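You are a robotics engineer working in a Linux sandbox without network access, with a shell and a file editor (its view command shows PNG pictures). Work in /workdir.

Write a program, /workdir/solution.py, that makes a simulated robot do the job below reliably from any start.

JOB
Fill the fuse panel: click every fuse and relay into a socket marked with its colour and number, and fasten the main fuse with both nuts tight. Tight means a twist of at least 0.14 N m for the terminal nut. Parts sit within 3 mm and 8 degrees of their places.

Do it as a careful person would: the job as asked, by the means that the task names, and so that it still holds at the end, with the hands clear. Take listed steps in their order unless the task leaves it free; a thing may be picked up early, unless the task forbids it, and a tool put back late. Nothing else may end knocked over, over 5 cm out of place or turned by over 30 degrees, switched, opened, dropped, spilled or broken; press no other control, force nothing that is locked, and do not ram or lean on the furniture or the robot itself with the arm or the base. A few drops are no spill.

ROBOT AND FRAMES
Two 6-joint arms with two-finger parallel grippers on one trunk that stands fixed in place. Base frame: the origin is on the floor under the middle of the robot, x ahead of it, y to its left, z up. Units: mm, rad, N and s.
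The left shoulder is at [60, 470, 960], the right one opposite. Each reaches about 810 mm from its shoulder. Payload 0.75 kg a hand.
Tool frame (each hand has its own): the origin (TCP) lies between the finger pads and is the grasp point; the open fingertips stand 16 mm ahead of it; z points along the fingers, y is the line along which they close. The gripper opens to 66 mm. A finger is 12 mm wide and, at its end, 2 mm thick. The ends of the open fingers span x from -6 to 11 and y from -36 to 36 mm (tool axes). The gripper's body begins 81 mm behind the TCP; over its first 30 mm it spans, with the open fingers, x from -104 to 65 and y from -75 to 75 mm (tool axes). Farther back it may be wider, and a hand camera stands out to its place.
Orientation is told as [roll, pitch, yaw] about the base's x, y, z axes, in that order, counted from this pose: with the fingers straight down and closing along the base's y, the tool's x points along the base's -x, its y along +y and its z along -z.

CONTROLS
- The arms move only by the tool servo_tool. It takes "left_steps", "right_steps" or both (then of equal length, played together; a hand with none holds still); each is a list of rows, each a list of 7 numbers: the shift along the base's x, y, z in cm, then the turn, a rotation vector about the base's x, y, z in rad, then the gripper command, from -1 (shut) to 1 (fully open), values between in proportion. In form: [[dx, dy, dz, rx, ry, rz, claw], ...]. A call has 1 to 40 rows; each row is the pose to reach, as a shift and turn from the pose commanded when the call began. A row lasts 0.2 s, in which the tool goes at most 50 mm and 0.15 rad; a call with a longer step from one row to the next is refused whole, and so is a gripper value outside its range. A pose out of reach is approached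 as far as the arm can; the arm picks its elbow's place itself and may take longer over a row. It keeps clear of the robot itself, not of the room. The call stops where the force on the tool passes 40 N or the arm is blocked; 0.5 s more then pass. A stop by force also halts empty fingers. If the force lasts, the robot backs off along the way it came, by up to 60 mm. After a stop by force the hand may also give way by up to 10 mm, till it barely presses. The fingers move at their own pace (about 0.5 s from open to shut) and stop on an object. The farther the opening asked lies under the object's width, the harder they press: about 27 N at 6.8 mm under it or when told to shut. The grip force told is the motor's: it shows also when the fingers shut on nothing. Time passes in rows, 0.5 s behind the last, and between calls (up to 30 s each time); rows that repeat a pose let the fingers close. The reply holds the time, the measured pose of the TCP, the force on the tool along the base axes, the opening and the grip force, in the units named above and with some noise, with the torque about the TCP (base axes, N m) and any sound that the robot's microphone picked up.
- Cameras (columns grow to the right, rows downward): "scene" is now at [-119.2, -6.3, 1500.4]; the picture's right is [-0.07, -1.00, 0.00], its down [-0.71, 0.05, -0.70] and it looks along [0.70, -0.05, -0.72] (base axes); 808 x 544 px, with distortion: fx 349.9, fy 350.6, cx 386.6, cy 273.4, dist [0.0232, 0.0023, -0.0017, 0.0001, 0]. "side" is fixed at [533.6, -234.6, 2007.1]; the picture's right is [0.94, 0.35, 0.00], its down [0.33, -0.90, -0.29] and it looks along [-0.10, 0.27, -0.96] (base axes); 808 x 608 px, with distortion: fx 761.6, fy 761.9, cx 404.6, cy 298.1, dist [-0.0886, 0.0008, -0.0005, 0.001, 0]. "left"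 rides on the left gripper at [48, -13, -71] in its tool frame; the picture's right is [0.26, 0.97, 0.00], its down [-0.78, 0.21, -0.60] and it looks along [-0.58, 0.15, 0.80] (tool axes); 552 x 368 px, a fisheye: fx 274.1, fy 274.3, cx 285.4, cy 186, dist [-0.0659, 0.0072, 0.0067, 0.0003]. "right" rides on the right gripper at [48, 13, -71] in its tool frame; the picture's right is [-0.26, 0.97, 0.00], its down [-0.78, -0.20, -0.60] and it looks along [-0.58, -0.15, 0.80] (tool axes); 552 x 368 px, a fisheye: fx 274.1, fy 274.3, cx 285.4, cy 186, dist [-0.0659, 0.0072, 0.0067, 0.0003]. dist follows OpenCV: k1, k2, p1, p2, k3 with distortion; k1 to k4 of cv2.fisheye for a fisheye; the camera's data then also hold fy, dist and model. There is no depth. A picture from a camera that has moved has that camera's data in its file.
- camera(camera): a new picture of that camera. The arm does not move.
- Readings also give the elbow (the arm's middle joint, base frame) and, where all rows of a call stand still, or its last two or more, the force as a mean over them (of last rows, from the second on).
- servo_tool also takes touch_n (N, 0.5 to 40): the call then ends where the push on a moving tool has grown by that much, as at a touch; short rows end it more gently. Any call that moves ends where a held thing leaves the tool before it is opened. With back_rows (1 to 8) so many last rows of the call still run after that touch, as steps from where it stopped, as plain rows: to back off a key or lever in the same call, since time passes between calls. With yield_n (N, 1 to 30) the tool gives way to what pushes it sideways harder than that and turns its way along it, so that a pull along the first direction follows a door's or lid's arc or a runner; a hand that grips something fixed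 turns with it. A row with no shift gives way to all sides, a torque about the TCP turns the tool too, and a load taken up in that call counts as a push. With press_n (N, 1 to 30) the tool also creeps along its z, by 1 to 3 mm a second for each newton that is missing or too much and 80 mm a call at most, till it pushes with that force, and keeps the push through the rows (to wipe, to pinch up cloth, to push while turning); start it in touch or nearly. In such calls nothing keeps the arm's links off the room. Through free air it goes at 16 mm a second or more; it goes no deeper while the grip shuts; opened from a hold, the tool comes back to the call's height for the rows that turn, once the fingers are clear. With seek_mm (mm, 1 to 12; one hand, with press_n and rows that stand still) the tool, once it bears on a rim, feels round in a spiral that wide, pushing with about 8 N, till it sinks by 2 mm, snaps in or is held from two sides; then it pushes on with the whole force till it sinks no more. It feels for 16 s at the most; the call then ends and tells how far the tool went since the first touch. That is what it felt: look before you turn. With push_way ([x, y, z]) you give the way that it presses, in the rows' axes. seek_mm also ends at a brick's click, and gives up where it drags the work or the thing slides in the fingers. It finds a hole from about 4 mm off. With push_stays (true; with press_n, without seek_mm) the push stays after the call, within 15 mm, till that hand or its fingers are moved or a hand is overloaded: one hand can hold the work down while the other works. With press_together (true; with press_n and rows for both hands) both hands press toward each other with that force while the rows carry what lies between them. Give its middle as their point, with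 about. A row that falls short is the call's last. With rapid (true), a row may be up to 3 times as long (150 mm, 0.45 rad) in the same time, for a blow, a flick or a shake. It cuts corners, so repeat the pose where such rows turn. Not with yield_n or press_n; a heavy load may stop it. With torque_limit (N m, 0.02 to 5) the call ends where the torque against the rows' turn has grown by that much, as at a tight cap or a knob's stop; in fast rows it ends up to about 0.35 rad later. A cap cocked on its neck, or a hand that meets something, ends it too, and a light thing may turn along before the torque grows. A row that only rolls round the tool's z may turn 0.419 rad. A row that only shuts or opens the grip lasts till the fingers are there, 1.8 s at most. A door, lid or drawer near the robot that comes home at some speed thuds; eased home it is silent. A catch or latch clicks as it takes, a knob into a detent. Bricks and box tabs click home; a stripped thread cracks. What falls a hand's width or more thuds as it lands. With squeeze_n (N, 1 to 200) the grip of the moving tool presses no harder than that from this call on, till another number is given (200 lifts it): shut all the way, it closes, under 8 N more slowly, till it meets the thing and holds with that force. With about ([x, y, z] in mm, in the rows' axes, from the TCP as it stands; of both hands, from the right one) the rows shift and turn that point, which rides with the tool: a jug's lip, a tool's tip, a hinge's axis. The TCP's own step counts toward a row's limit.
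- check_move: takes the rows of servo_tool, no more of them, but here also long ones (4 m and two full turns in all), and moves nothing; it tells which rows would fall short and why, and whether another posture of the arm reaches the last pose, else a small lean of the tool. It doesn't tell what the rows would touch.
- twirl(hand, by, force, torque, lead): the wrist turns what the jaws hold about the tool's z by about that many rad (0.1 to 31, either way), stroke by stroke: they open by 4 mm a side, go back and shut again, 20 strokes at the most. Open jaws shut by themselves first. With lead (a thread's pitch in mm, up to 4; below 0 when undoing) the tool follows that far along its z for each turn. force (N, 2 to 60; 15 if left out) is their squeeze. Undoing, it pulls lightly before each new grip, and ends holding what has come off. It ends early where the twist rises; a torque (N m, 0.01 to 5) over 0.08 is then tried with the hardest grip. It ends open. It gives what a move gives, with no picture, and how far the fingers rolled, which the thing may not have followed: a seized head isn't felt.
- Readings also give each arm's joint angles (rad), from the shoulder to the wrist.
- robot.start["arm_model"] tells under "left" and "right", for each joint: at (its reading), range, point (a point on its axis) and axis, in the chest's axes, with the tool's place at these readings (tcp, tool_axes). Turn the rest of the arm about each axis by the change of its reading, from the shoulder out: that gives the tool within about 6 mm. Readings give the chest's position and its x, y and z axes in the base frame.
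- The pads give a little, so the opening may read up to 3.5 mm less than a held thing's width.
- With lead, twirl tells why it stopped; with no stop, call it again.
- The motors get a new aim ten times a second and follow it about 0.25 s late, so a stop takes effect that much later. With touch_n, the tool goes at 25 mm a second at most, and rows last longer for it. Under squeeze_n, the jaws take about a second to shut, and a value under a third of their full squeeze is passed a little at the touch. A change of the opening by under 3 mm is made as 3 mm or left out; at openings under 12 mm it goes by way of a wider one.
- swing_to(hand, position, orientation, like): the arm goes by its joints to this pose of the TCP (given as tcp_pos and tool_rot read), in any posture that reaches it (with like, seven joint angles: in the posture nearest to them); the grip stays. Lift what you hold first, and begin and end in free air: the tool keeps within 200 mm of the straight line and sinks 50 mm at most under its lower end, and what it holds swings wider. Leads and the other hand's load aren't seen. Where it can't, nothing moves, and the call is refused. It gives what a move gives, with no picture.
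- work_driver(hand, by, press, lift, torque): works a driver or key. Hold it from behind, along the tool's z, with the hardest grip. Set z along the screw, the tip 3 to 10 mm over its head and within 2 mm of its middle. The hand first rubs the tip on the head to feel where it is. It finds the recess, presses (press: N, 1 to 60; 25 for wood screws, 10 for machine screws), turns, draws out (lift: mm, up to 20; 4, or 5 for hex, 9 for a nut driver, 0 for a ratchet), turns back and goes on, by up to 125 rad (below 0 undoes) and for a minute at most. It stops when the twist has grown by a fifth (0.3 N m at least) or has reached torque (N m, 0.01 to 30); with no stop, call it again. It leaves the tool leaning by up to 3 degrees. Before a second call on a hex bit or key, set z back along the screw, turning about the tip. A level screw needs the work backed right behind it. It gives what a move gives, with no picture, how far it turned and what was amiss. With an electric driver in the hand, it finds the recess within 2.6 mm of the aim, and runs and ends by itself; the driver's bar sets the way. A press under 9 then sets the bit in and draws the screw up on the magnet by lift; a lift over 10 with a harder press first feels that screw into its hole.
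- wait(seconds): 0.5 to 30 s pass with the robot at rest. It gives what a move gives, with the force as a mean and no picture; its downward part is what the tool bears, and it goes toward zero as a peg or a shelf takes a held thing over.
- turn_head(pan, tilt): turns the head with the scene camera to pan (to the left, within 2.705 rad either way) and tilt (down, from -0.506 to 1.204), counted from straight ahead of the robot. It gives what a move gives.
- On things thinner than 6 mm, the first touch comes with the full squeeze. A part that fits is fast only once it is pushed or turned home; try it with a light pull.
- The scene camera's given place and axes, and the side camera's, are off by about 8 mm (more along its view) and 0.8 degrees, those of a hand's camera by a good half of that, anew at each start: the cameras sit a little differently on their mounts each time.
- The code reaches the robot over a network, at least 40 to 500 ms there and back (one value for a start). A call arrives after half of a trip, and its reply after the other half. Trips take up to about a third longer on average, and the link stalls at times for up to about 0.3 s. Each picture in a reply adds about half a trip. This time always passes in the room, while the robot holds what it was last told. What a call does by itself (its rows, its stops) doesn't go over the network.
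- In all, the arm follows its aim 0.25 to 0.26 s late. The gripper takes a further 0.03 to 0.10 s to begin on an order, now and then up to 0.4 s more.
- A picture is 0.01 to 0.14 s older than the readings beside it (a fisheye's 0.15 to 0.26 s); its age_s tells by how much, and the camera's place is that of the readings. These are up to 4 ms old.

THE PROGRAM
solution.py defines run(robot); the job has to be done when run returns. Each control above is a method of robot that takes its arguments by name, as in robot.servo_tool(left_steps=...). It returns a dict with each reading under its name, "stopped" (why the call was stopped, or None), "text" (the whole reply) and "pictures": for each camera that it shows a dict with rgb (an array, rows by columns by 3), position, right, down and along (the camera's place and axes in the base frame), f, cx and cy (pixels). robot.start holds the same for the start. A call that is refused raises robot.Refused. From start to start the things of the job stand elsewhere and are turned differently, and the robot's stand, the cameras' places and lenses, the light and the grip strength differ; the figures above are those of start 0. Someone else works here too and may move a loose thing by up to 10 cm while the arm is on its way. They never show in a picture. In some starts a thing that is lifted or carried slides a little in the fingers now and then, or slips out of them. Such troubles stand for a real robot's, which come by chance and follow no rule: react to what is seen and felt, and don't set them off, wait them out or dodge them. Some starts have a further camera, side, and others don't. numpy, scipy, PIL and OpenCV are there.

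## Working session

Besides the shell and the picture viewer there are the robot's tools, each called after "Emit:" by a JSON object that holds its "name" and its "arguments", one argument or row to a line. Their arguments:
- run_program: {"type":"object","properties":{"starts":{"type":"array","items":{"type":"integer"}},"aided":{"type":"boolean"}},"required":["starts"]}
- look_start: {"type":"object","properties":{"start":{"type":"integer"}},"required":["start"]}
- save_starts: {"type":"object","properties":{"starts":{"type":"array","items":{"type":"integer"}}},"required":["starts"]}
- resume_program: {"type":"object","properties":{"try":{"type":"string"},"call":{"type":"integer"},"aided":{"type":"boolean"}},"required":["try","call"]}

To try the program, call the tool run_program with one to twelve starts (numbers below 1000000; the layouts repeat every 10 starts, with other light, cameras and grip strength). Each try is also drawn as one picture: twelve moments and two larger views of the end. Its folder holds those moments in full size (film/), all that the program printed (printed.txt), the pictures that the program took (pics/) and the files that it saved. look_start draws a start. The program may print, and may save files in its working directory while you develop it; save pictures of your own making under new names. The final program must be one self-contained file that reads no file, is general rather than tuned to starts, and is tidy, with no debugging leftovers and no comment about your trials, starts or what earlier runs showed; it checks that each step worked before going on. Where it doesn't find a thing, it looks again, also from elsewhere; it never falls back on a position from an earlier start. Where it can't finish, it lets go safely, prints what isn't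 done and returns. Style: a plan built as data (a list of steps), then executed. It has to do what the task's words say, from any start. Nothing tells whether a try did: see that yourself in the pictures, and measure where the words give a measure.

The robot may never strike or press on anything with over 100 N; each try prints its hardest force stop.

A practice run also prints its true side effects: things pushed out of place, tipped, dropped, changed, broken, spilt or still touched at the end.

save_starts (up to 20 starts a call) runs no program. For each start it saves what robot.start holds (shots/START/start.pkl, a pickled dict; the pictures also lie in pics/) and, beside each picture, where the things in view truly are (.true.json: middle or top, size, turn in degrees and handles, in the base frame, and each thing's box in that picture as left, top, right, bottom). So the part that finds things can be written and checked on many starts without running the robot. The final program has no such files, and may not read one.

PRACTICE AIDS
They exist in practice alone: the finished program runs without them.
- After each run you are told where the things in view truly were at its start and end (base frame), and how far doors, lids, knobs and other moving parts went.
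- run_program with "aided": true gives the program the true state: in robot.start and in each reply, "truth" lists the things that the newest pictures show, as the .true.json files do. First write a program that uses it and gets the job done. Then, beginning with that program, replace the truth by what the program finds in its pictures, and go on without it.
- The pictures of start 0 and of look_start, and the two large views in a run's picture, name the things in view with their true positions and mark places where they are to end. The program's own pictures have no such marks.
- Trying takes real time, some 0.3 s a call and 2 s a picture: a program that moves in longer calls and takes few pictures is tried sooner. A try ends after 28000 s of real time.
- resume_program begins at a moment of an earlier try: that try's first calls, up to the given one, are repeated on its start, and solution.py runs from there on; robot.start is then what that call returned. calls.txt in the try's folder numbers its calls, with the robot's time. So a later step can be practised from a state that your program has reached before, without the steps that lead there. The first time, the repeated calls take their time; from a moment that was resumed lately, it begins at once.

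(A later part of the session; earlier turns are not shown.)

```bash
            arm.locate(v); n=len(arm.sightings)
            sig=[14]*3+[.04]*3 if n==0 else [5]*3+[.025]*3 if n<4 else [1]*3+[.005]*3
            f=fit_panel(arm,v,sig,wide=n<4); out.append((f.good,f.seen))
            if i>=10: out[-1]=round(norm(f.X[:3,3]),1)
            if f.support>.5 and i<10: record_sighting(arm,v,f); rms=arm.calibrate(Tp)
        print(out,round(rms,2),untwist(arm.base).round(3),(arm.offsets*1e3).round(),round(time.time()-t))
E
python3 t1.py
```

```text
[  5.11 -48.28   3.76   8.85] 0.15056206657561383
[  5.12 -97.98   3.65   8.97] 0.19594794107165386
0 0.78 [526.  84. 830.   0.   0.   0.] 0.3
1 0.76 [454. 120. 870.   0.   0.   0.] 0.3
2 0.74 [526.  70. 830.   0.   0.   0.] 0.3
3 0.68 [582.  28. 830.   0.   0.   0.] 0.2
4 0.73 [478. 140. 830.   0.   0.   0.] 0.3
5 0.76 [522.  80. 830.   0.   0.   0.] 0.3
6 0.74 [484. 144. 830.   0.   0.   0.] 0.3
7 0.78 [468. 134. 830.   0.   0.   0.] 0.2
8 0.76 [476. 140. 830.   0.   0.   0.] 0.2
9 0.74 [480. 130. 830.   0.   0.   0.] 0.2
10 0.75 [534.  78. 830.   0.   0.   0.] 0.2
11 0.78 [466. 132. 830.   0.   0.   0.] 0.2
12 0.75 [540.  80. 830.   0.   0.   0.] 0.2
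13 0.76 [584.  36. 830.   0.   0.   0.] 0.3
14 0.77 [462. 144. 830.   0.   0.   0.] 0.3
15 0.79 [526.  80. 830.   0.   0.   0.] 0.2
16 0.74 [486. 134. 830.   0.   0.   0.] 0.2
17 0.79 [486. 124. 830.   0.   0.   0.] 0.2
18 0.77 [478. 130. 830.   0.   0.   0.] 0.2
19 0.71 [470. 140. 830.   0.   0.   0.] 0.2
0 0.7828768 [526.  84. 830.   0.   0.   0.]
left fing 119 128 [ 4.579  1.213 -0.495  0.     0.003 -0.003]
[(508, 562), (410, 559), (525, 602), (454, 496), (460, 495), (459, 489), (483, 552), (345, 379), (531, 545), (470, 501), np.float64(0.5), np.float64(0.5), np.float64(0.2), np.float64(0.8), np.float64(1.7), np.float64(1.0), np.float64(0.9), np.float64(0.9), np.float64(1.4), np.float64(0.4), np.float64(0.8), np.float64(1.0), np.float64(0.8), np.float64(0.9), np.float64(0.3), np.float64(0.5), np.float64(0.7), np.float64(0.7), np.float64(0.7), np.float64(0.6), np.float64(0.7), np.float64(0.4)] 1.6 [532.553  87.975 831.039   0.      0.      0.011] [-4. -3.  1. 49. -2. 13.] 4
right fing 120 128 [ 3.091 -1.588  0.153  0.005  0.001 -0.005]
[(440, 531), (404, 476), (350, 424), (551, 676), (555, 684), (556, 678), (410, 497), (572, 652), (363, 421), (463, 551), np.float64(0.2), np.float64(0.3), np.float64(1.1), np.float64(0.9), np.float64(2.2), np.float64(1.2), np.float64(1.5), np.float64(1.4), np.float64(2.4), np.float64(1.4), np.float64(0.5), np.float64(0.6), np.float64(0.7), np.float64(0.8), np.float64(2.5), np.float64(0.3), np.float64(1.4), np.float64(0.8), np.float64(0.9), np.float64(0.9), np.float64(0.8), np.float64(0.4)] 1.51 [536.258  78.54  833.589   0.      0.     -0.008] [  7.  -0.  -9. -36. -10. -10.] 4
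14 0.77522457 [462. 144. 830.   0.   0.   0.]
left fing 111 128 [-3.312  1.536  3.999 -0.002  0.002  0.002]
[(512, 590), (375, 570), (436, 606), (421, 498), (418, 503), (392, 469), (418, 475), (471, 585), (404, 468), (530, 592), np.float64(0.7), np.float64(0.6), np.float64(0.3), np.float64(1.0), np.float64(0.7), np.float64(0.5), np.float64(0.6), np.float64(0.7), np.float64(1.0), np.float64(0.4), np.float64(0.6), np.float64(0.4), np.float64(0.4), np.float64(0.4), np.float64(1.1), np.float64(0.9), np.float64(0.4), np.float64(0.8), np.float64(0.8), np.float64(0.5), np.float64(0.5), np.float64(0.8)] 0.86 [487.503 132.759 830.122   0.      0.     -0.003] [ -2.   1.  -4.  15. -33. -66.] 5
right fing 96 128 [ 5.895 -2.415 -1.946  0.006  0.002  0.004]
[(500, 657), (432, 613), (457, 636), (355, 505), (355, 505), (352, 497), (320, 416), (267, 369), (432, 658), (350, 470), np.float64(1.2), np.float64(0.9), np.float64(2.0), np.float64(1.7), np.float64(0.8), np.float64(1.4), np.float64(1.3), np.float64(1.0), np.float64(1.7), np.float64(3.5), np.float64(2.0), np.float64(1.1), np.float64(1.3), np.float64(1.6), np.float64(1.2), np.float64(0.9), np.float64(2.1), np.float64(2.4), np.float64(2.0), np.float64(2.6), np.float64(0.9), np.float64(1.7)] 1.96 [473.085 128.224 829.272   0.      0.     -0.002] [ 10.  -0.   4. -28.  23. -22.] 5
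8 0.76792777 [476. 140. 830.   0.   0.   0.]
left fing 116 128 [-4.592  2.265  0.591  0.003  0.004 -0.006]
[(557, 599), (367, 580), (360, 590), (472, 557), (475, 558), (454, 540), (497, 537), (483, 613), (431, 459), (454, 576), np.float64(0.2), np.float64(0.6), np.float64(1.2), np.float64(1.2), np.float64(1.4), np.float64(1.7), np.float64(1.7), np.float64(1.6), np.float64(1.7), np.float64(1.0), np.float64(1.1), np.float64(1.1), np.float64(1.2), np.float64(0.9), np.float64(0.8), np.float64(0.4), np.float64(1.5), np.float64(1.1), np.float64(1.0), np.float64(1.4), np.float64(0.3), np.float64(1.3)] 1.45 [477.098 131.69  830.638   0.      0.     -0.002] [ 2.  0.  1. -1. 11. 23.] 5
right fing 109 128 [ 1.448  2.354  0.334  0.007 -0.004  0.002]
[(372, 551), (338, 504), (358, 471), (361, 490), (368, 492), (318, 432), (430, 684), (363, 501), (309, 472), (417, 586), np.float64(0.5), np.float64(0.3), np.float64(0.6), np.float64(3.4), np.float64(1.0), np.float64(1.8), np.float64(2.1), np.float64(2.2), np.float64(0.3), np.float64(0.5), np.float64(1.4), np.float64(1.1), np.float64(1.0), np.float64(1.1), np.float64(0.8), np.float64(1.0), np.float64(2.5), np.float64(0.7), np.float64(0.9), np.float64(0.8), np.float64(0.6), np.float64(0.8)] 1.0 [483.667 134.912 826.763   0.      0.     -0.001] [  5.  17. -11. -11. -28. -49.] 5
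3 0.73721755 [582.  28. 830.   0.   0.   0.]
left fing 119 128 [-4.091 -0.256  0.917  0.002  0.004  0.006]
[(492, 549), (384, 497), (557, 636), (411, 445), (413, 445), (431, 467), (530, 594), (507, 573), (475, 512), (338, 371), np.float64(0.5), np.float64(0.6), np.float64(0.4), np.float64(0.3), np.float64(1.2), np.float64(0.5), np.float64(0.6), np.float64(1.6), np.float64(0.5), np.float64(0.9), np.float64(1.0), np.float64(1.1), np.float64(0.9), np.float64(0.5), np.float64(1.0), np.float64(0.4), np.float64(0.8), np.float64(0.6), np.float64(1.0), np.float64(0.7), np.float64(0.9), np.float64(0.2)] 0.79 [570.755  28.04  829.022   0.      0.     -0.005] [  4.   3.  -2. -22.  39.  -0.] 4
right fing 117 128 [ 4.372 -1.307 -9.963 -0.004  0.001  0.002]
[(487, 582), (410, 539), (562, 684), (518, 640), (518, 640), (513, 635), (368, 435), (527, 651), (379, 464), (390, 506), np.float64(1.0), np.float64(1.5), np.float64(0.8), np.float64(0.7), np.float64(0.4), np.float64(1.4), np.float64(1.0), np.float64(0.8), np.float64(0.8), np.float64(1.4), np.float64(1.6), np.float64(1.4), np.float64(1.6), np.float64(1.4), np.float64(1.0), np.float64(0.9), np.float64(0.5), np.float64(1.8), np.float64(1.6), np.float64(1.5), np.float64(0.6), np.float64(0.6)] 1.37 [579.335  37.138 829.85    0.      0.      0.004] [ -5.  -5.   7.  47. -33.  29.] 4
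```

```bash
cd /workdir && ls && cat mk.sh && cat dev.py && wc -l src/*.py
```

```text
cal.pkl
cal.py
cam.py
dev.py
e2.py
e3.py
exp_head.py
fing.pkl
fing.py
fit.py
fr.py
fr2.py
geo.py
kin.py
mk.sh
mos.py
mos2.py
mos3.py
pan.pkl
pan.py
pan2.py
pics
runs
shots
solution.py
src
start0
t1.py
v
#!/bin/bash
# usage: mk.sh files... -> solution.py
cat "$@" | grep -v '^from \(geo\|kin\|base\) import' > /workdir/solution.py
import pickle, json, glob, sys, time
for _f in sorted(glob.glob('/workdir/src/[a-y]_*.py')): exec(compile(open(_f).read(),_f,'exec'))
np.set_printoptions(suppress=True,linewidth=180)
def save(n,im): cv2.imwrite(f'/workdir/v/{n}.png',np.ascontiguousarray(np.clip(np.nan_to_num(im),0,255).astype(np.uint8)[...,::-1] if im.ndim==3 else im))
def grid(ims,n):
    ims=[np.clip(np.nan_to_num(i),0,255).astype(np.uint8) for i in ims]; h=max(i.shape[0] for i in ims); w=max(i.shape[1] for i in ims)
    ims=[np.pad(i,((0,h-i.shape[0]),(0,w-i.shape[1]),(0,0))) for i in ims]
    while len(ims)%n: ims.append(ims[0]*0)
    return np.vstack([np.hstack(ims[i:i+n]) for i in range(0,len(ims),n)])
def start(s): return pickle.load(open(f'/workdir/shots/{s}/start.pkl','rb'))
def loadpic(path):
    p=json.load(open(path+'.json')); p['rgb']=cv2.imread(path+'.png')[...,::-1].copy(); return p
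class FakeRobot:
    def __init__(s,n): s.start=start(n)
   96 src/a_geo.py
   78 src/b_model.py
  172 src/c_view.py
  287 src/d_arm.py
   72 src/e_panel.py
  705 total
```

```bash
cd /workdir && cat src/a_geo.py src/b_model.py src/c_view.py
```

```text
import itertools

import cv2
import numpy as np
from scipy import ndimage
from scipy.optimize import least_squares
from scipy.spatial.transform import Rotation

# ----------------------------------------------------------------------------------------------
# Geometry. Poses are 4 x 4 matrices. "World" is the panel's frame: its origin is the middle of
# the panel's top, x runs from the blade row to the relay row, z is up. Units: mm, rad, N.
# ----------------------------------------------------------------------------------------------

EX, EY, EZ = np.eye(3)
DOWN = np.diag([-1.0, 1.0, -1.0])
norm = np.linalg.norm


def pose(R=None, p=(0, 0, 0)):
    T = np.eye(4)
    if R is not None:
        T[:3, :3] = R
    T[:3, 3] = p
    return T


def shift(*p):
    return pose(None, np.ravel(p))


def inv(T):
    return pose(T[:3, :3].T, -T[:3, :3].T @ T[:3, 3])


def rot(vector):
    return cv2.Rodrigues(np.asarray(vector, float))[0]


def rotvec(R):
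    return Rotation.from_matrix(R[:3, :3]).as_rotvec()


def rx(a):
    return rot((a, 0, 0))


def ry(a):
    return rot((0, a, 0))


def rz(a):
    return rot((0, 0, a))


def apply(T, P):
    return np.asarray(P, float) @ T[:3, :3].T + T[:3, 3]


def twist(x):
    return pose(rot(x[3:6]), x[:3])


def untwist(T):
    return np.r_[T[:3, 3], rotvec(T)]


def blend(A, B, t):
    return pose(A[:3, :3] @ rot(t * rotvec(A[:3, :3].T @ B[:3, :3])), A[:3, 3] * (1 - t) + B[:3, 3] * t)


def unit(v):
    return np.asarray(v, float) / (norm(v, axis=-1, keepdims=True) + 1e-12)


def wrap(a, period=2 * np.pi):
    return (a + period / 2) % period - period / 2


def heading(v):
    return np.arctan2(v[1], v[0])


def nearest_rotation(M):
    u, _, vt = np.linalg.svd(np.asarray(M, float))
    return u @ vt


def leaning(azimuth, lean, camera_low=True):
    """Tool axes for fingers that point down, tipped by `lean` so that the wrist lies toward `azimuth`."""
    return rz(azimuth + np.pi) @ ry(-lean) @ rz(0 if camera_low else np.pi) @ DOWN


class Trouble(Exception):
    """A step did not come off; the text says what was seen or felt."""


# ----------------------------------------------------------------------------------------------
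# Dimensions of the panel, the parts and the gripper.
# ----------------------------------------------------------------------------------------------

BENCH = -30.0
HOLDER_TOP = -11.0
PANEL_SIZE = (168.0, 248.0)

# Size of each body. A part's own frame has its origin under the middle of the body, as it is fitted.
BODY = {"blade": (29.0, 9.0, 21.5), "cartridge": (15.0, 12.0, 28.0), "relay": (26.0, 22.0, 24.0),
        "main": (17.0, 25.0, 14.0), "nut": (18.0, 18.0, 14.0)}
PINS = {"blade": 12.5, "cartridge": 0.0, "relay": 12.0, "main": 0.0, "nut": 0.0}
POCKET = {"blade": 6.0, "cartridge": 14.0, "relay": 6.0}

# Kind, socket middle and label middle.
SOCKETS = ([("blade", (-47.6, 105.25 - 29 * i), (-72.0, 105.3 - 29 * i)) for i in range(8)]
           + [("cartridge", (7.25, 107.7 - 29 * i), (-11.2, 107.7 - 29 * i)) for i in range(5)]
           + [("relay", (59.15, 84.7 - 54 * i), (36.17, 84.65 - 54 * i)) for i in range(4)])
LABELS = [(*label, 15.1, 24.1) for _, _, label in SOCKETS] + [(-14.7, -73.0, 9.1, 44.1)]
STUDS = np.array([(5.3, -47.8), (5.3, -97.8)])
STUD_TOP, COLLAR_TOP = 19.5, 3.0

# Sections of a finger along the tool's z: z, x from, x to, y from, y to (y outward from the tip's face).
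FINGER = np.array([(16, -2.5, 7.5, 0.0, 1.7), (-20, -15.7, 15.0, 3.7, 17.3), (-40, -23.0, 20.0, 5.8, 25.0),
                   (-47, -26.0, 29.0, 6.0, 27.0), (-60, -29.0, 31.0, 6.0, 28.0), (-81, -21.0, 23.0, 6.0, 28.0)])
FINGERTIP = np.array([2.5, 0.0, 16.0])
FULL_OPENING = 66.0


def lines(spec):
    """Turns (from, to, outward, count) into an array of (point, tangent, outward) along edges."""
    out = []
    for a, b, outward, count in spec:
        a, b = np.array(a, float), np.array(b, float)
        out += [[a + (b - a) * (i + 0.5) / count, unit(b - a), outward] for i in range(count)]
    return np.array(out, float).reshape(-1, 3, 3)


def moved(T, edges):
    return np.stack([apply(T, edges[:, 0]), edges[:, 1] @ T[:3, :3].T, edges[:, 2] @ T[:3, :3].T], 1)


def rectangle(x, y, length, width, sign=1):
    spec = []
    for s in (-1, 1):
        u, v = x + s * length / 2, y + s * width / 2
        spec.append(((u, y - 0.4 * width, 0), (u, y + 0.4 * width, 0), (s * sign, 0, 0), max(2, round(width / 4))))
        spec.append(((x - 0.4 * length, v, 0), (x + 0.4 * length, v, 0), (0, s * sign, 0), max(2, round(length / 4))))
    return lines(spec)


LABEL_EDGES = np.concatenate([rectangle(*label) for label in LABELS])
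SOCKET_EDGES = [rectangle(*middle, BODY[kind][0] + 0.55, BODY[kind][1] + 0.55, -1) for kind, middle, _ in SOCKETS]


def finger_edges(opening):
    """The straight edges of both fingers that outline them for the hand's camera."""
    spec = []
    for s in (-1, 1):
        y = s * (opening / 2 + 0.05)
        near, far = np.array([7.43, y, 16.0]), np.array([-2.41, y, 16.0])
        outer = near + s * 1.6 * EY
        back, front = np.array([-0.366, s * 0.104, -1]), np.array([0.205, s * 0.433, -1])
        spec += [(far + 2 * back, far + 50 * back, (0, -s, 0), 14),
                 (outer + 2 * front, outer + 30 * front, (0, s, 0.3), 12),
                 (near - 2 * EX, far + 1.5 * EX, (0, -s, 0), 6)]
    return lines(spec)


def finger_points(opening, heights, across=2):
    """Points on the outline of the fingers: array of (finger, height, point, xyz)."""
    x0, x1, y0, y1 = (np.interp(-heights, -FINGER[:, 0], FINGER[:, k])[:, None] for k in range(1, 5))
    t = np.linspace(0, 1, across)
    u, v = np.r_[t, t, 0, 1], np.r_[0 * t, 0 * t + 1, 0.5, 0.5]
    x, y = x0 + (x1 - x0) * u, opening / 2 + y0 + (y1 - y0) * v
    return np.array([np.stack([x, s * y, heights[:, None] + 0 * x], -1) for s in (-1, 1)])


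# ----------------------------------------------------------------------------------------------
# Pictures, and fitting of edge models to them.
# ----------------------------------------------------------------------------------------------

def sample(image, uv):
    """The image at these pixels; NaN outside it."""
    flat = uv.astype(np.float32).reshape(-1, uv.shape[-2], 2)
    values = cv2.remap(image, flat[..., 0], flat[..., 1], cv2.INTER_LINEAR, borderValue=(np.nan,) * 4)
    return values.reshape(uv.shape[:-1] + image.shape[2:])


class View:
    """One picture with its lens. `given` is the camera's pose as told, `T` takes world points to its axes."""

    def __init__(self, picture):
        self.rgb = np.asarray(picture["rgb"], np.float32)
        axes = np.array([picture["right"], picture["down"], picture["along"]], float).T
        self.given = pose(nearest_rotation(axes), picture["position"])
        self.f = np.array([picture["f"], picture.get("fy", picture["f"])], float)
        self.c = np.array([picture["cx"], picture["cy"]], float)
        self.k = np.r_[np.asarray(picture.get("dist", ()), float), np.zeros(5)]
        self.fisheye = picture.get("model") == "fisheye"
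        self.T = inv(self.given)
        self.hidden = np.zeros(self.rgb.shape[:2], bool)
        if self.fisheye:
            rows, columns = np.indices(self.hidden.shape)
            self.hidden = np.hypot(columns - self.c[0], rows - self.c[1]) > 0.99 * self.f[0]

    @property
    def eye(self):
        return inv(self.T)[:3, 3]

    def project(self, P):
        """Pixels of points in the camera's axes."""
        x, y, z, k = P[..., 0], P[..., 1], P[..., 2], self.k
        if self.fisheye:
            r = np.hypot(x, y) + 1e-9
            angle = np.arctan2(r, z)
            t = np.minimum(angle * angle, 2.5)
            gain = angle * (1 + t * (k[0] + t * (k[1] + t * (k[2] + t * k[3])))) / r
            u, v = gain * x, gain * y
        else:
            x, y = x / np.maximum(z, 1), y / np.maximum(z, 1)
            r2 = np.minimum(x * x + y * y, 4.0)
            gain = 1 + r2 * (k[0] + r2 * (k[1] + r2 * k[4]))
            u = x * gain + 2 * k[2] * x * y + k[3] * (r2 + 2 * x * x)
            v = y * gain + k[2] * (r2 + 2 * y * y) + 2 * k[3] * x * y
        return np.stack([u, v], -1) * self.f + self.c

    def pixels(self, P):
        return self.project(apply(self.T, P))

    def cover(self, corners, grow=2):
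        """Mask of the convex body with these corners (camera's axes)."""
        t = np.linspace(0, 1, 5)[:, None, None, None]
        points = (corners[None, :, None] * t + corners[None, None] * (1 - t)).reshape(-1, 3)
        mask = np.zeros(self.hidden.shape, np.uint8)
        hull = cv2.convexHull(self.project(points).round().astype(np.int32))
        cv2.fillConvexPoly(mask, hull, 1)
        if grow:
            cv2.polylines(mask, [hull], True, 1, 2 * grow + 1)
        return mask > 0

    def feature(self, values, blur=0.6, hide=None):
        """A smoothed feature image with NaN where something is in the way."""
        image = cv2.GaussianBlur(values, (0, 0), blur)
        image[self.hidden if hide is None else self.hidden | hide] = np.nan
        return image

    def grey(self, blur=0.6, hide=None):
        return self.feature(np.sqrt(self.rgb.mean(2) + 8), blur, hide)

    def colour(self, blur=0.6, hide=None):
        return self.feature(np.sqrt(self.rgb + 8), blur, hide)


def ground(xs, ys, z):
    x, y = np.meshgrid(xs, ys, indexing="ij")
    return np.stack([x, y, np.full(x.shape, float(z))], -1)


def normals(view, T, edges):
    """Pixels of the edge points and their outward normals in the picture."""
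    P = apply(T, edges[:, 0])
    at = view.project(P)
    along = view.project(P + 0.1 * edges[:, 1] @ T[:3, :3].T) - at
    out = view.project(P + 0.1 * edges[:, 2] @ T[:3, :3].T) - at
    n = unit(along[:, ::-1] * (1, -1))
    return at, n * np.where((n * out).sum(1) < 0, -1, 1)[:, None]


def find_steps(image, at, n, reach):
    """Offset and height of the clearest step along each normal: a fall in a one-channel image, else any change."""
    s = np.arange(-reach - 1, reach + 1.01, 0.5)
    values = sample(image, at[:, None] + n[:, None] * s[None, :, None])
    step = values[:, :-2] - values[:, 2:]
    if step.ndim == 3:
        step = norm(step, axis=2) / np.sqrt(step.shape[2])
    seen = np.isfinite(step).all(1)
    step = np.nan_to_num(step)
    inner = step[:, 1:-1]
    peak = (inner >= step[:, :-2]) & (inner >= step[:, 2:])
    i = (inner * peak * np.exp(-0.5 * (s[2:-2] / reach) ** 2)).argmax(1) + 1
    k = np.arange(len(i))
    low, top, high = step[k, i - 1], step[k, i], step[k, i + 1]
    offset = s[1:-1][i] + 0.5 * np.clip(0.5 * (low - high) / np.minimum(low - 2 * top + high, -1e-6), -1, 1)
    return offset, np.where(seen, top * peak[k, i - 1], np.nan)


class Fit:
    """Result of `align`: correction X, its information matrix, and how many edge points bear it out."""

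    def __init__(self, X, information, good, seen):
        self.X, self.information, self.good, self.seen = X, information, good, seen
        self.support = good / max(seen, 1)


def align(sights, sigma, X=None, reaches=(4, 2.5, 1.5, 1.5), floor=0.35):
    """Finds the small motion X that lays models on pictures. A sight is (view, image, T, edges), seen at T @ X."""
    X = np.eye(4) if X is None else X
    prior = np.diag(np.r_[1 / np.asarray(sigma, float) ** 2, 1 / 0.25 ** 2])
    swell = 0.0
    for reach in reaches:
        found, seen = [], 0
        for view, image, T, edges in sights:
            at, n = normals(view, T @ X, edges)
            offset, height = find_steps(image, at, n, reach)
            ok = np.nan_to_num(height) > floor
            seen += np.isfinite(height).sum()
            found.append((view, T, edges[ok, 0], (at + n * offset[:, None])[ok], n[ok], height[ok]))
        for _ in range(3):
            rows, misses, weights = [], [], []
            for view, T, P, target, n, height in found:
                Q = apply(T @ X, P)
                at = view.project(Q)
                G = np.stack([((view.project(Q + 0.01 * d) - at) * n).sum(1) / 0.01 for d in (T @ X)[:3, :3].T], 1)
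                rows.append(np.c_[G, np.cross(P, G), np.ones(len(P))])
                misses.append(((at - target) * n).sum(1) + swell)
                weights.append(np.minimum(1, height / (3 * floor)))
            J, miss = np.concatenate(rows), np.concatenate(misses)
            w = np.concatenate(weights) / (1 + (4 * miss / reach) ** 2) / 0.45 ** 2
            H = J.T @ (J * w[:, None])
            step = -np.linalg.solve(H + prior, J.T @ (w * miss) + prior @ np.r_[untwist(X), swell])
            X, swell = X @ twist(step), swell + step[6]
    information = H[:6, :6] - np.outer(H[:6, 6], H[:6, 6]) / (H[6, 6] + prior[6, 6])
    return Fit(X, information, int((np.abs(miss) < 0.8).sum()), int(seen))


def search(sights, sigma, seed=0, gap=2.0, cap=2.5, first=2500):
    """Wide search for the motion that gives most contrast across the edges; a start for `align`."""
    rng = np.random.default_rng(seed)
    sigma = np.asarray(sigma, float)
    outward = [normals(view, T, edges)[1] for view, _, T, edges in sights]
    best, spread = np.zeros(6), np.eye(6)
    for turn in range(7):
        tries = best + rng.normal(size=(first if turn == 0 else 400, 6)) @ spread.T
        tries[0] = best
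        R = Rotation.from_rotvec(tries[:, 3:] * sigma[3:]).as_matrix()
        score = -0.5 * cap * (tries ** 2).sum(1)
        for (view, image, T, edges), n in zip(sights, outward):
            at = view.project(apply(T, edges[:, 0] @ R.transpose(0, 2, 1) + (tries[:, :3] * sigma[:3])[:, None]))
            half = n * gap * (1.3 - 0.1 * turn)
            step = sample(image, at - half) - sample(image, at + half)
            if step.ndim == 3:
                step = norm(step, axis=2) / np.sqrt(step.shape[2])
            score += np.nan_to_num(np.clip(step, -cap, cap), nan=0.2 * cap).sum(1)
        top = tries[np.argsort(-score)[:20]]
        best = top[0]
        spread = np.linalg.cholesky(0.7 * (top - best).T @ (top - best) / len(top) + 0.1 * spread @ spread.T)
    return twist(best * sigma)
```

```bash
cd /workdir && cat src/d_arm.py src/e_panel.py t1.py
```

```text
# ----------------------------------------------------------------------------------------------
# One arm: kinematics, self-calibration, and moves that make up for sag and friction.
# ----------------------------------------------------------------------------------------------

JOINTS = [0, 1, 3, 4, 5, 6]
MAX_REACH = 592.0


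class Kinematics:
    """Waist, shoulder, elbow and a roll-pitch-roll wrist; all angles are zero with the arm straight up."""

    def __init__(self, model, chest):
        points, tip = np.array(model["point"])[JOINTS] + chest, np.array(model["tcp"]) + chest
        self.shoulder = points[1]
        self.links = norm(np.diff([points[1], points[2], points[4], tip], axis=0), axis=1)
        q = self.inverse(pose(nearest_rotation(np.array(model["tool_axes"]).T), tip))
        sign = np.sign((self.jacobian(q)[3:].T * np.array(model["axis"])[JOINTS]).sum(1))
        zero = np.array(model["at"])[JOINTS] - sign * q
        self.limits = np.sort((np.array(model["range"])[JOINTS] - zero[:, None]) * sign[:, None], 1)

    def chain(self, q):
        R, p, axes, points = np.eye(3), self.shoulder, [], []
        for angle, axis, length in zip(q, (EZ, EY, EY, EZ, EY, EZ), (0, self.links[0], 0, self.links[1], 0, self.links[2])):
            axes.append(R @ axis)
            points.append(p)
            R = R @ rot(axis * angle)
            p = p + R[:, 2] * length
        return pose(R, p), np.array(axes), np.array(points)

    def forward(self, q):
        return self.chain(q)[0]

    def jacobian(self, q):
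        T, axes, points = self.chain(q)
        return np.vstack([np.cross(axes, T[:3, 3] - points).T, axes.T])

    def wrist(self, T):
        return T[:3, 3] - T[:3, 2] * self.links[2] - self.shoulder

    def inverse(self, T):
        w, (a, b) = self.wrist(T), self.links[:2]
        elbow = np.arccos(np.clip((w @ w - a * a - b * b) / (2 * a * b), -1, 1))
        lift = np.arctan2(np.hypot(w[0], w[1]), w[2]) - np.arctan2(b * np.sin(elbow), a + b * np.cos(elbow))
        M = (rz(heading(w)) @ ry(lift + elbow)).T @ T[:3, :3]
        return np.array([heading(w), lift, elbow, np.arctan2(M[1, 2], M[0, 2]),
                         np.arccos(np.clip(M[2, 2], -1, 1)), np.arctan2(M[2, 1], -M[2, 0])])

    def reach(self, q):
        a, b = self.links[:2]
        return np.sqrt(a * a + b * b + 2 * a * b * np.cos(max(q[2], 0)))

    def weight(self, q):
        """Rough torque of the arm's own weight on each joint, N m."""
        T, axes, points = self.chain(q)
        masses = ((2, (points[1] + points[2]) / 2, 0.8), (3, (points[2] + points[4]) / 2, 0.75),
                  (6, apply(T, (-15, 0, -115)), 0.9))
        torque = np.zeros(6)
        for carried_by, middle, mass in masses:
            torque[:carried_by] += (axes * np.cross(middle - points, -9.81e-3 * mass * EZ)).sum(1)[:carried_by]
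        return torque


class Arm:
    def __init__(self, robot, side):
        self.robot, self.side = robot, side
        self.sign = 1 if side == "left" else -1
        start = robot.start
        self.kin = Kinematics(start["arm_model"][side], np.array(start["chest position"]))
        self.note(start)
        self.given_mount = inv(self.read) @ View(start["pictures"][side]).given
        self.command = self.read
        self.claw = 1.0
        self.base = np.eye(4)               # the panel in the robot's base frame, as this arm has it
        self.offsets = np.zeros(6)          # true joint angles less those that are read
        self.mount = self.given_mount       # the camera in the tool's frame
        self.local = np.eye(4)              # what the latest picture adds to the calibration
        self.sightings, self.finger_fit = [], None
        self.lags = []
        self.sag = np.array([0, 0.002, 0.004, 0.01, 0.01, 0.01])
        self.band = np.array([0.004, 0.013, 0.008, 0.003, 0.003, 0.005])
        self.bias = np.zeros(6)
        self.sounds = []

    # -- readings

    def note(self, reply):
        self.reply = reply
        R = Rotation.from_euler("xyz", reply[self.side + "_tool_rot"]).as_matrix() @ DOWN
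        self.read = pose(R, reply[self.side + "_tcp_pos"])
        self.opening = reply[self.side + "_opening"]
        self.force = np.array(reply.get(self.side + "_mean force", reply[self.side + "_contact_force"]), float)

    @property
    def q(self):
        return self.kin.inverse(self.read)

    def tool_at(self, q):
        return inv(self.base) @ self.kin.forward(q + self.offsets) @ self.local

    @property
    def tool(self):
        return self.tool_at(self.q)

    def joints_for(self, T):
        return self.kin.inverse(self.base @ T @ inv(self.local)) - self.offsets

    def slack(self, T):
        """How far a pose lies inside the arm's reach and joint ranges, in mm or their like."""
        q = self.joints_for(T)
        stretch = max(self.kin.reach(q), norm(self.kin.wrist(self.base @ T)) - 4)
        ranges = np.minimum(q - self.kin.limits[:, 0], self.kin.limits[:, 1] - q).min() - 0.08
        return min(MAX_REACH - stretch, 150 * ranges, 150 * (q[4] - 0.3), stretch - 230)

    # -- pictures

    def look(self):
        view = View(self.robot.camera(camera=self.side)["pictures"][self.side])
        self.read = view.given @ inv(self.given_mount)
        view.q, view.opening, view.bare = self.q, self.opening, view.hidden
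        self.locate(view)
        return view

    def locate(self, view):
        """Gives a picture its pose in the world and masks the fingers in it."""
        view.tool = self.tool_at(view.q)
        view.T = inv(view.tool @ self.mount)
        view.hidden = view.bare.copy()
        for finger in apply(inv(self.mount), finger_points(view.opening, FINGER[:, 0])[:, :, :4]):
            for a, b in zip(finger, finger[1:]):
                view.hidden |= view.cover(np.r_[a, b])

    def calibrate(self, base_guess):
        """Joint offsets, camera mount and panel pose from all sightings of the panel and of the fingers."""
        sigma = np.r_[40, 40, 30, 0.15, [0.035] * 6, [5.0] * 3, [0.008] * 3]

        def unpack(y):
            x = y * sigma
            return base_guess @ pose(rz(x[3]), x[:3]), x[4:10], inv(twist(x[10:16])) @ self.given_mount

        def misfit(y):
            base, offsets, mount = unpack(y)
            out = [y]
            for q, camera, root, frame in self.sightings:
                predicted = inv(base) @ self.kin.forward(q + offsets) @ mount
                out.append(root @ untwist(inv(frame) @ inv(predicted) @ camera @ frame))
            if self.finger_fit:
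                seen, root = self.finger_fit
                out.append(root @ untwist(seen @ inv(mount)))
            return np.concatenate(out)

        result = least_squares(misfit, np.zeros(16), loss="soft_l1", f_scale=1.5, max_nfev=25)
        self.base, self.offsets, self.mount = unpack(result.x)
        self.local = np.eye(4)
        return np.sqrt(np.mean(result.fun[16:] ** 2))

    # -- moves

    def play(self, poses, claw=None, **options):
        """Sends commanded poses (base frame) as rows; returns why the arm stopped, or None."""
        self.claw = self.claw if claw is None else claw
        for first in range(0, len(poses), 40):
            batch = poses[first:first + 40]
            rows = [[*(T[:3, 3] - self.command[:3, 3]) / 10, *rotvec(T[:3, :3] @ self.command[:3, :3].T), self.claw]
                    for T in batch]
            reply = self.robot.servo_tool(**{self.side + "_steps": [[float(v) for v in row] for row in rows]}, **options)
            self.command = batch[-1]
            self.note(reply)
            if reply["stopped"]:
                self.command = self.kin.forward(self.q + self.lead(self.q, 0))
                return reply["stopped"]
        return None

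    def anchor(self):
        """Makes the commanded pose a known one."""
        angles = Rotation.from_matrix(self.read[:3, :3] @ DOWN).as_euler("xyz")
        command = self.read
        self.note(self.robot.swing_to(hand=self.side, position=command[:3, 3].tolist(), orientation=angles.tolist(),
                                      like=self.reply[self.side + "_joint angles"]))
        self.command = command

    def lead(self, q, way):
        """By how much the command has to lead each joint that moves that way."""
        return self.bias - self.sag * self.kin.weight(q) + self.band * way

    def learn(self, way):
        """Refits sag and friction to the lag of those joints that have just moved a clear way."""
        q = self.q
        self.lags = self.lags[-60:] + [(self.kin.weight(q), way, self.kin.inverse(self.command) - q)]
        weight, ways, lag = (np.array(column) for column in zip(*self.lags))
        for j in range(6):
            use = ways[:, j] != 0
            A = np.c_[np.ones(use.sum()), -weight[use, j], ways[use, j]] / 0.003
            prior = np.diag([1 / 0.004, 1 / (0.003 if j < 3 else 0.02), 1 / 0.003])
            guess = prior @ (0, 0.002, (0.004, 0.013, 0.008, 0.003, 0.003, 0.005)[j])
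            fit = np.linalg.lstsq(np.r_[A, prior], np.r_[lag[use, j] / 0.003, guess], rcond=None)[0]
            self.bias[j], self.sag[j], self.band[j] = fit[0], fit[1], max(fit[2], 0.001)

    def follow(self, path, speed, claw=None, ease=True, extra=0.0):
        """Runs through joint angles (as read) at `speed` mm a row, leading each joint by its sag and friction."""
        path = np.array([self.q] + list(path))
        tools = [self.kin.forward(q) for q in path]
        cost = [max(norm(B[:3, 3] - A[:3, 3]) / speed, norm(rotvec(inv(A) @ B)) / min(0.13, speed / 200), 1e-6)
                for A, B in zip(tools, tools[1:])]
        along = np.r_[0, np.cumsum(cost)]
        marks = np.linspace(0, along[-1], int(np.ceil(along[-1])) + 1)[1:]
        if ease and along[-1] > 1.5:
            marks = np.r_[marks[:-1], along[-1] - 0.3, along[-1]]
        lag = self.kin.inverse(self.command) - path[0]
        previous, run, commands = path[0], np.zeros(6), []
        for mark in marks:
            q = np.array([np.interp(mark, along, column) for column in path.T])
            run = np.where((q - previous) * run < 0, 0, run) + q - previous
            lag = lag + self.lead(q, 0) - self.lead(previous, 0)
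            lag = lag + np.clip(self.lead(q, np.sign(run)) - lag, *(np.abs(q - previous) * 6 * [[-1], [1]]))
            commands.append(self.kin.forward(q + lag + extra))
            previous = q
        stopped = self.play(self.spaced(commands), claw)
        if stopped:
            raise Trouble(f"the {self.side} arm was stopped: {stopped}")
        return np.sign(run) * (np.abs(run) > 0.03)

    def spaced(self, commands):
        """Adds rows where a step would be longer than allowed."""
        out, last = [], self.command
        for T in commands:
            count = int(np.ceil(max(norm(T[:3, 3] - last[:3, 3]) / 48, norm(rotvec(inv(last) @ T)) / 0.145, 1e-9)))
            out += [blend(last, T, (i + 1) / count) for i in range(count)]
            last = T
        return out

    def line(self, A, B):
        count = int(max(norm(B[:3, 3] - A[:3, 3]) / 12, norm(rotvec(inv(A) @ B)) / 0.08)) + 1
        return [self.joints_for(blend(A, B, (i + 1) / count)) for i in range(count)]

    def glide(self, *poses, speed=20, claw=None):
        """Moves the tool along straight lines through these world poses."""
        return self.follow([q for A, B in zip((self.tool,) + poses, poses) for q in self.line(A, B)], speed, claw)

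    def arc(self, a, b):
        count = int(np.abs(b - a).max() / 0.06) + 1
        return [a + (b - a) * (i + 1) / count for i in range(count)]

    def swing(self, T, claw=None):
        """Moves to a world pose by the joints."""
        self.local = np.eye(4)
        self.learn(self.follow(self.arc(self.q, self.joints_for(T)), 40, claw))

    def grip(self, opening, **options):
        return self.play([self.command] * 2, float(np.clip(2 * opening / FULL_OPENING - 1, -1, 1)), **options)

    def settle(self, T, point=FINGERTIP, across=0.5, height=1.0, turn=0.012, tries=6):
        """Brings a point of the tool to its place in pose T, against the joints' friction. Returns the error."""
        edges = {way: self.lead(self.q, way) for way in (-1, 1)}
        for attempt in range(tries + 1):
            q, tool = self.q, self.tool
            error = np.r_[apply(T, point) - apply(tool, point), rotvec(T[:3, :3] @ tool[:3, :3].T)]
            if attempt == tries or (norm(error[:2]) < across and abs(error[2]) < height and norm(error[3:]) < turn):
                return error
            J = np.kron(np.eye(2), self.base[:3, :3].T) @ self.kin.jacobian(q + self.offsets)
            J[:3] += np.cross(J[3:].T, tool[:3, :3] @ point).T
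            scale = 1 / np.array([across, across, height, turn, turn, turn])
            step = self.cheapest_step(J * scale[:, None], error * scale)
            way = np.sign(step)
            lag = self.kin.inverse(self.command) - q
            edge = np.where(way > 0, np.maximum(edges[1], lag), np.minimum(edges[-1], lag))
            turning = way * (edge - lag) > self.band
            target = np.where(way == 0, lag, step + edge - 0.2 * turning * way * self.band)
            stopped = self.play(self.spaced([self.kin.forward(q + (lag + target) / 2), self.kin.forward(q + target)]))
            if stopped:
                raise Trouble(f"the {self.side} arm was stopped: {stopped}")
            lag, went = self.kin.inverse(self.command) - self.q, (self.q - q) * way
            for w in (-1, 1):
                edges[w] = np.where((way == w) & ((went > 0.0008) | (w * (lag - edges[w]) > 0)), lag, edges[w])

    def cheapest_step(self, J, error):
        """The joint step that brings the error within bounds with few of the stiff joints moving."""
        best = None
        for heavy in itertools.product((False, True), repeat=4):
            use = np.array([*heavy[:3], True, True, heavy[3]])
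            step = np.zeros(6)
            step[use] = np.linalg.lstsq(np.r_[J[:, use], 12 * np.eye(use.sum())], np.r_[error, np.zeros(use.sum())], rcond=None)[0]
            cost = ((J @ step - error) ** 2).sum() + np.dot(heavy, (0.2, 0.3, 0.3, 0.1)) + 400 * step @ step
            if best is None or cost < best[0]:
                best = cost, step
        return np.where(np.abs(best[1]) < 0.0003, 0, best[1])


# ----------------------------------------------------------------------------------------------
# Finding the panel, and calibrating an arm on its labels.
# ----------------------------------------------------------------------------------------------

def find_panel(view):
    """The panel's pose in the base frame from an overview picture, with a score from 0 to 1."""
    step = 2.0
    xs, ys = np.arange(250, 850, step), np.arange(-450, 600, step)
    grey = np.sqrt(view.rgb.max(2) + 8)
    best = (-1.0, None)
    for z in (830, 790, 870):
        top = np.nan_to_num(sample(grey, view.pixels(ground(xs, ys, z))), nan=8.0)
        top = cv2.GaussianBlur(top, (0, 0), 1.0) - cv2.GaussianBlur(top, (0, 0), 9.0)
        for yaw in np.radians(np.arange(-24, 25, 3)):
            P = ground(np.arange(-42, 43) * step, np.arange(-62, 63) * step, 0) @ rz(yaw)
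            pattern = np.zeros(P.shape[:2], np.float32)
            for x, y, length, width in LABELS:
                pattern[(np.abs(P[..., 0] - x) < length / 2) & (np.abs(P[..., 1] - y) < width / 2)] = 1
            pattern = cv2.GaussianBlur(pattern, (0, 0), 1.5) - cv2.GaussianBlur(pattern, (0, 0), 9.0)
            scores = cv2.matchTemplate(top, pattern, cv2.TM_CCOEFF_NORMED)
            i, j = np.unravel_index(scores.argmax(), scores.shape)
            score = scores[i, j] - 0.02 * (z != 830)
            if score > best[0]:
                best = (score, pose(rz(yaw), (xs[i + 42], ys[j + 62], z)))
    return best


def fit_panel(arm, view, sigma, empty=range(len(SOCKETS)), hide=None, wide=False):
    """Fits the panel to a hand camera's picture; the correction is a motion in the tool's frame."""
    edges = moved(inv(view.tool), np.concatenate([LABEL_EDGES] + [SOCKET_EDGES[i] for i in empty]))
    T = inv(arm.mount)
    sights = [(view, view.grey(hide=hide), T, edges)]
    if not wide:
        return align(sights, sigma, reaches=(3, 2, 1.5))
    rough = [(view, view.grey(1.5, hide), T, edges[:len(LABEL_EDGES):2])]
    best = None
    for seed in range(6):
        fit = align(sights, 2 * np.asarray(sigma), search(rough, sigma, seed, first=4000))
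        if best is None or fit.good > best.good:
            best = fit
        if best.support > 0.7:
            break
    return best


def root_of(information, sigma):
    """Square root of the information that is left once an error of `sigma` is allowed for."""
    covariance = np.linalg.inv(information + 1e-6 * np.diag(1 / np.square(sigma))) + np.diag(np.square(sigma))
    return np.linalg.cholesky(np.linalg.inv(covariance)).T


def record_sighting(arm, view, fit):
    camera = view.tool @ inv(fit.X) @ arm.mount
    arm.sightings.append((view.q, camera, root_of(fit.information, [0.3] * 3 + [0.0015] * 3), inv(arm.mount)))


def fit_fingers(arm, views):
    """Finds the camera's place on the gripper from the fingers' outline, in pictures with changing background."""
    sights = []
    for opening in sorted({round(view.opening / 10) for view in views}):
        group = [view for view in views if round(view.opening / 10) == opening]
        mean = np.mean([view.rgb.mean(2) for view in group], 0)
        image = -cv2.GaussianBlur(np.sqrt(mean + 8), (0, 0), 0.6)
        sights.append((group[0], image, inv(arm.given_mount), finger_edges(np.mean([view.opening for view in group]))))
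    sigma = [5.0] * 3 + [0.008] * 3
    fit = max((align(sights, sigma, search(sights, sigma, seed, gap=3.0, cap=1.5), floor=0.2) for seed in range(4)),
              key=lambda fit: fit.good)
    arm.finger_fit = (inv(fit.X) @ arm.given_mount, root_of(fit.information, [0.1] * 3 + [0.001] * 3))
    arm.mount = arm.finger_fit[0]
    return fit


from dev import *
for s in range(20):
    t=time.time(); sc,T=find_panel(View(start(s)['pictures']['scene'])); print(s,round(sc,2),untwist(T).round(2),round(time.time()-t,1))
for s in (0,14,8,3):
    L=pickle.load(open(f'runs/005_start{s}/log.pkl','rb'))
    sc,Tp=find_panel(View([l for l in L if l['tag']=='scene'][0]['pic'])); print(s,sc,untwist(Tp).round(2))
    for h in('left','right'):
        arm=Arm(FakeRobot(s),h); arm.base=Tp; V=[]; t=time.time()
        for l in L:
            if l['tag'] in('cal','fing') and l['c']==h:
                v=View(l['pic']); v.q=arm.kin.inverse(v.given@inv(arm.given_mount)); v.opening=l['r'][h+'_opening']; v.bare=v.hidden; v.tag=l['tag']; V.append(v)
        f=fit_fingers(arm,V[:10]); print(h,'fing',f.good,f.seen,untwist(f.X).round(3))
        out=[]
        for i,v in enumerate([v for v in V if v.tag=='cal']):
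            arm.locate(v); n=len(arm.sightings)
            sig=[14]*3+[.04]*3 if n==0 else [5]*3+[.025]*3 if n<4 else [1]*3+[.005]*3
            f=fit_panel(arm,v,sig,wide=n<4); out.append((f.good,f.seen))
            if i>=10: out[-1]=round(norm(f.X[:3,3]),1)
            if f.support>.5 and i<10: record_sighting(arm,v,f); rms=arm.calibrate(Tp)
        print(out,round(rms,2),untwist(arm.base).round(3),(arm.offsets*1e3).round(),round(time.time()-t))
```

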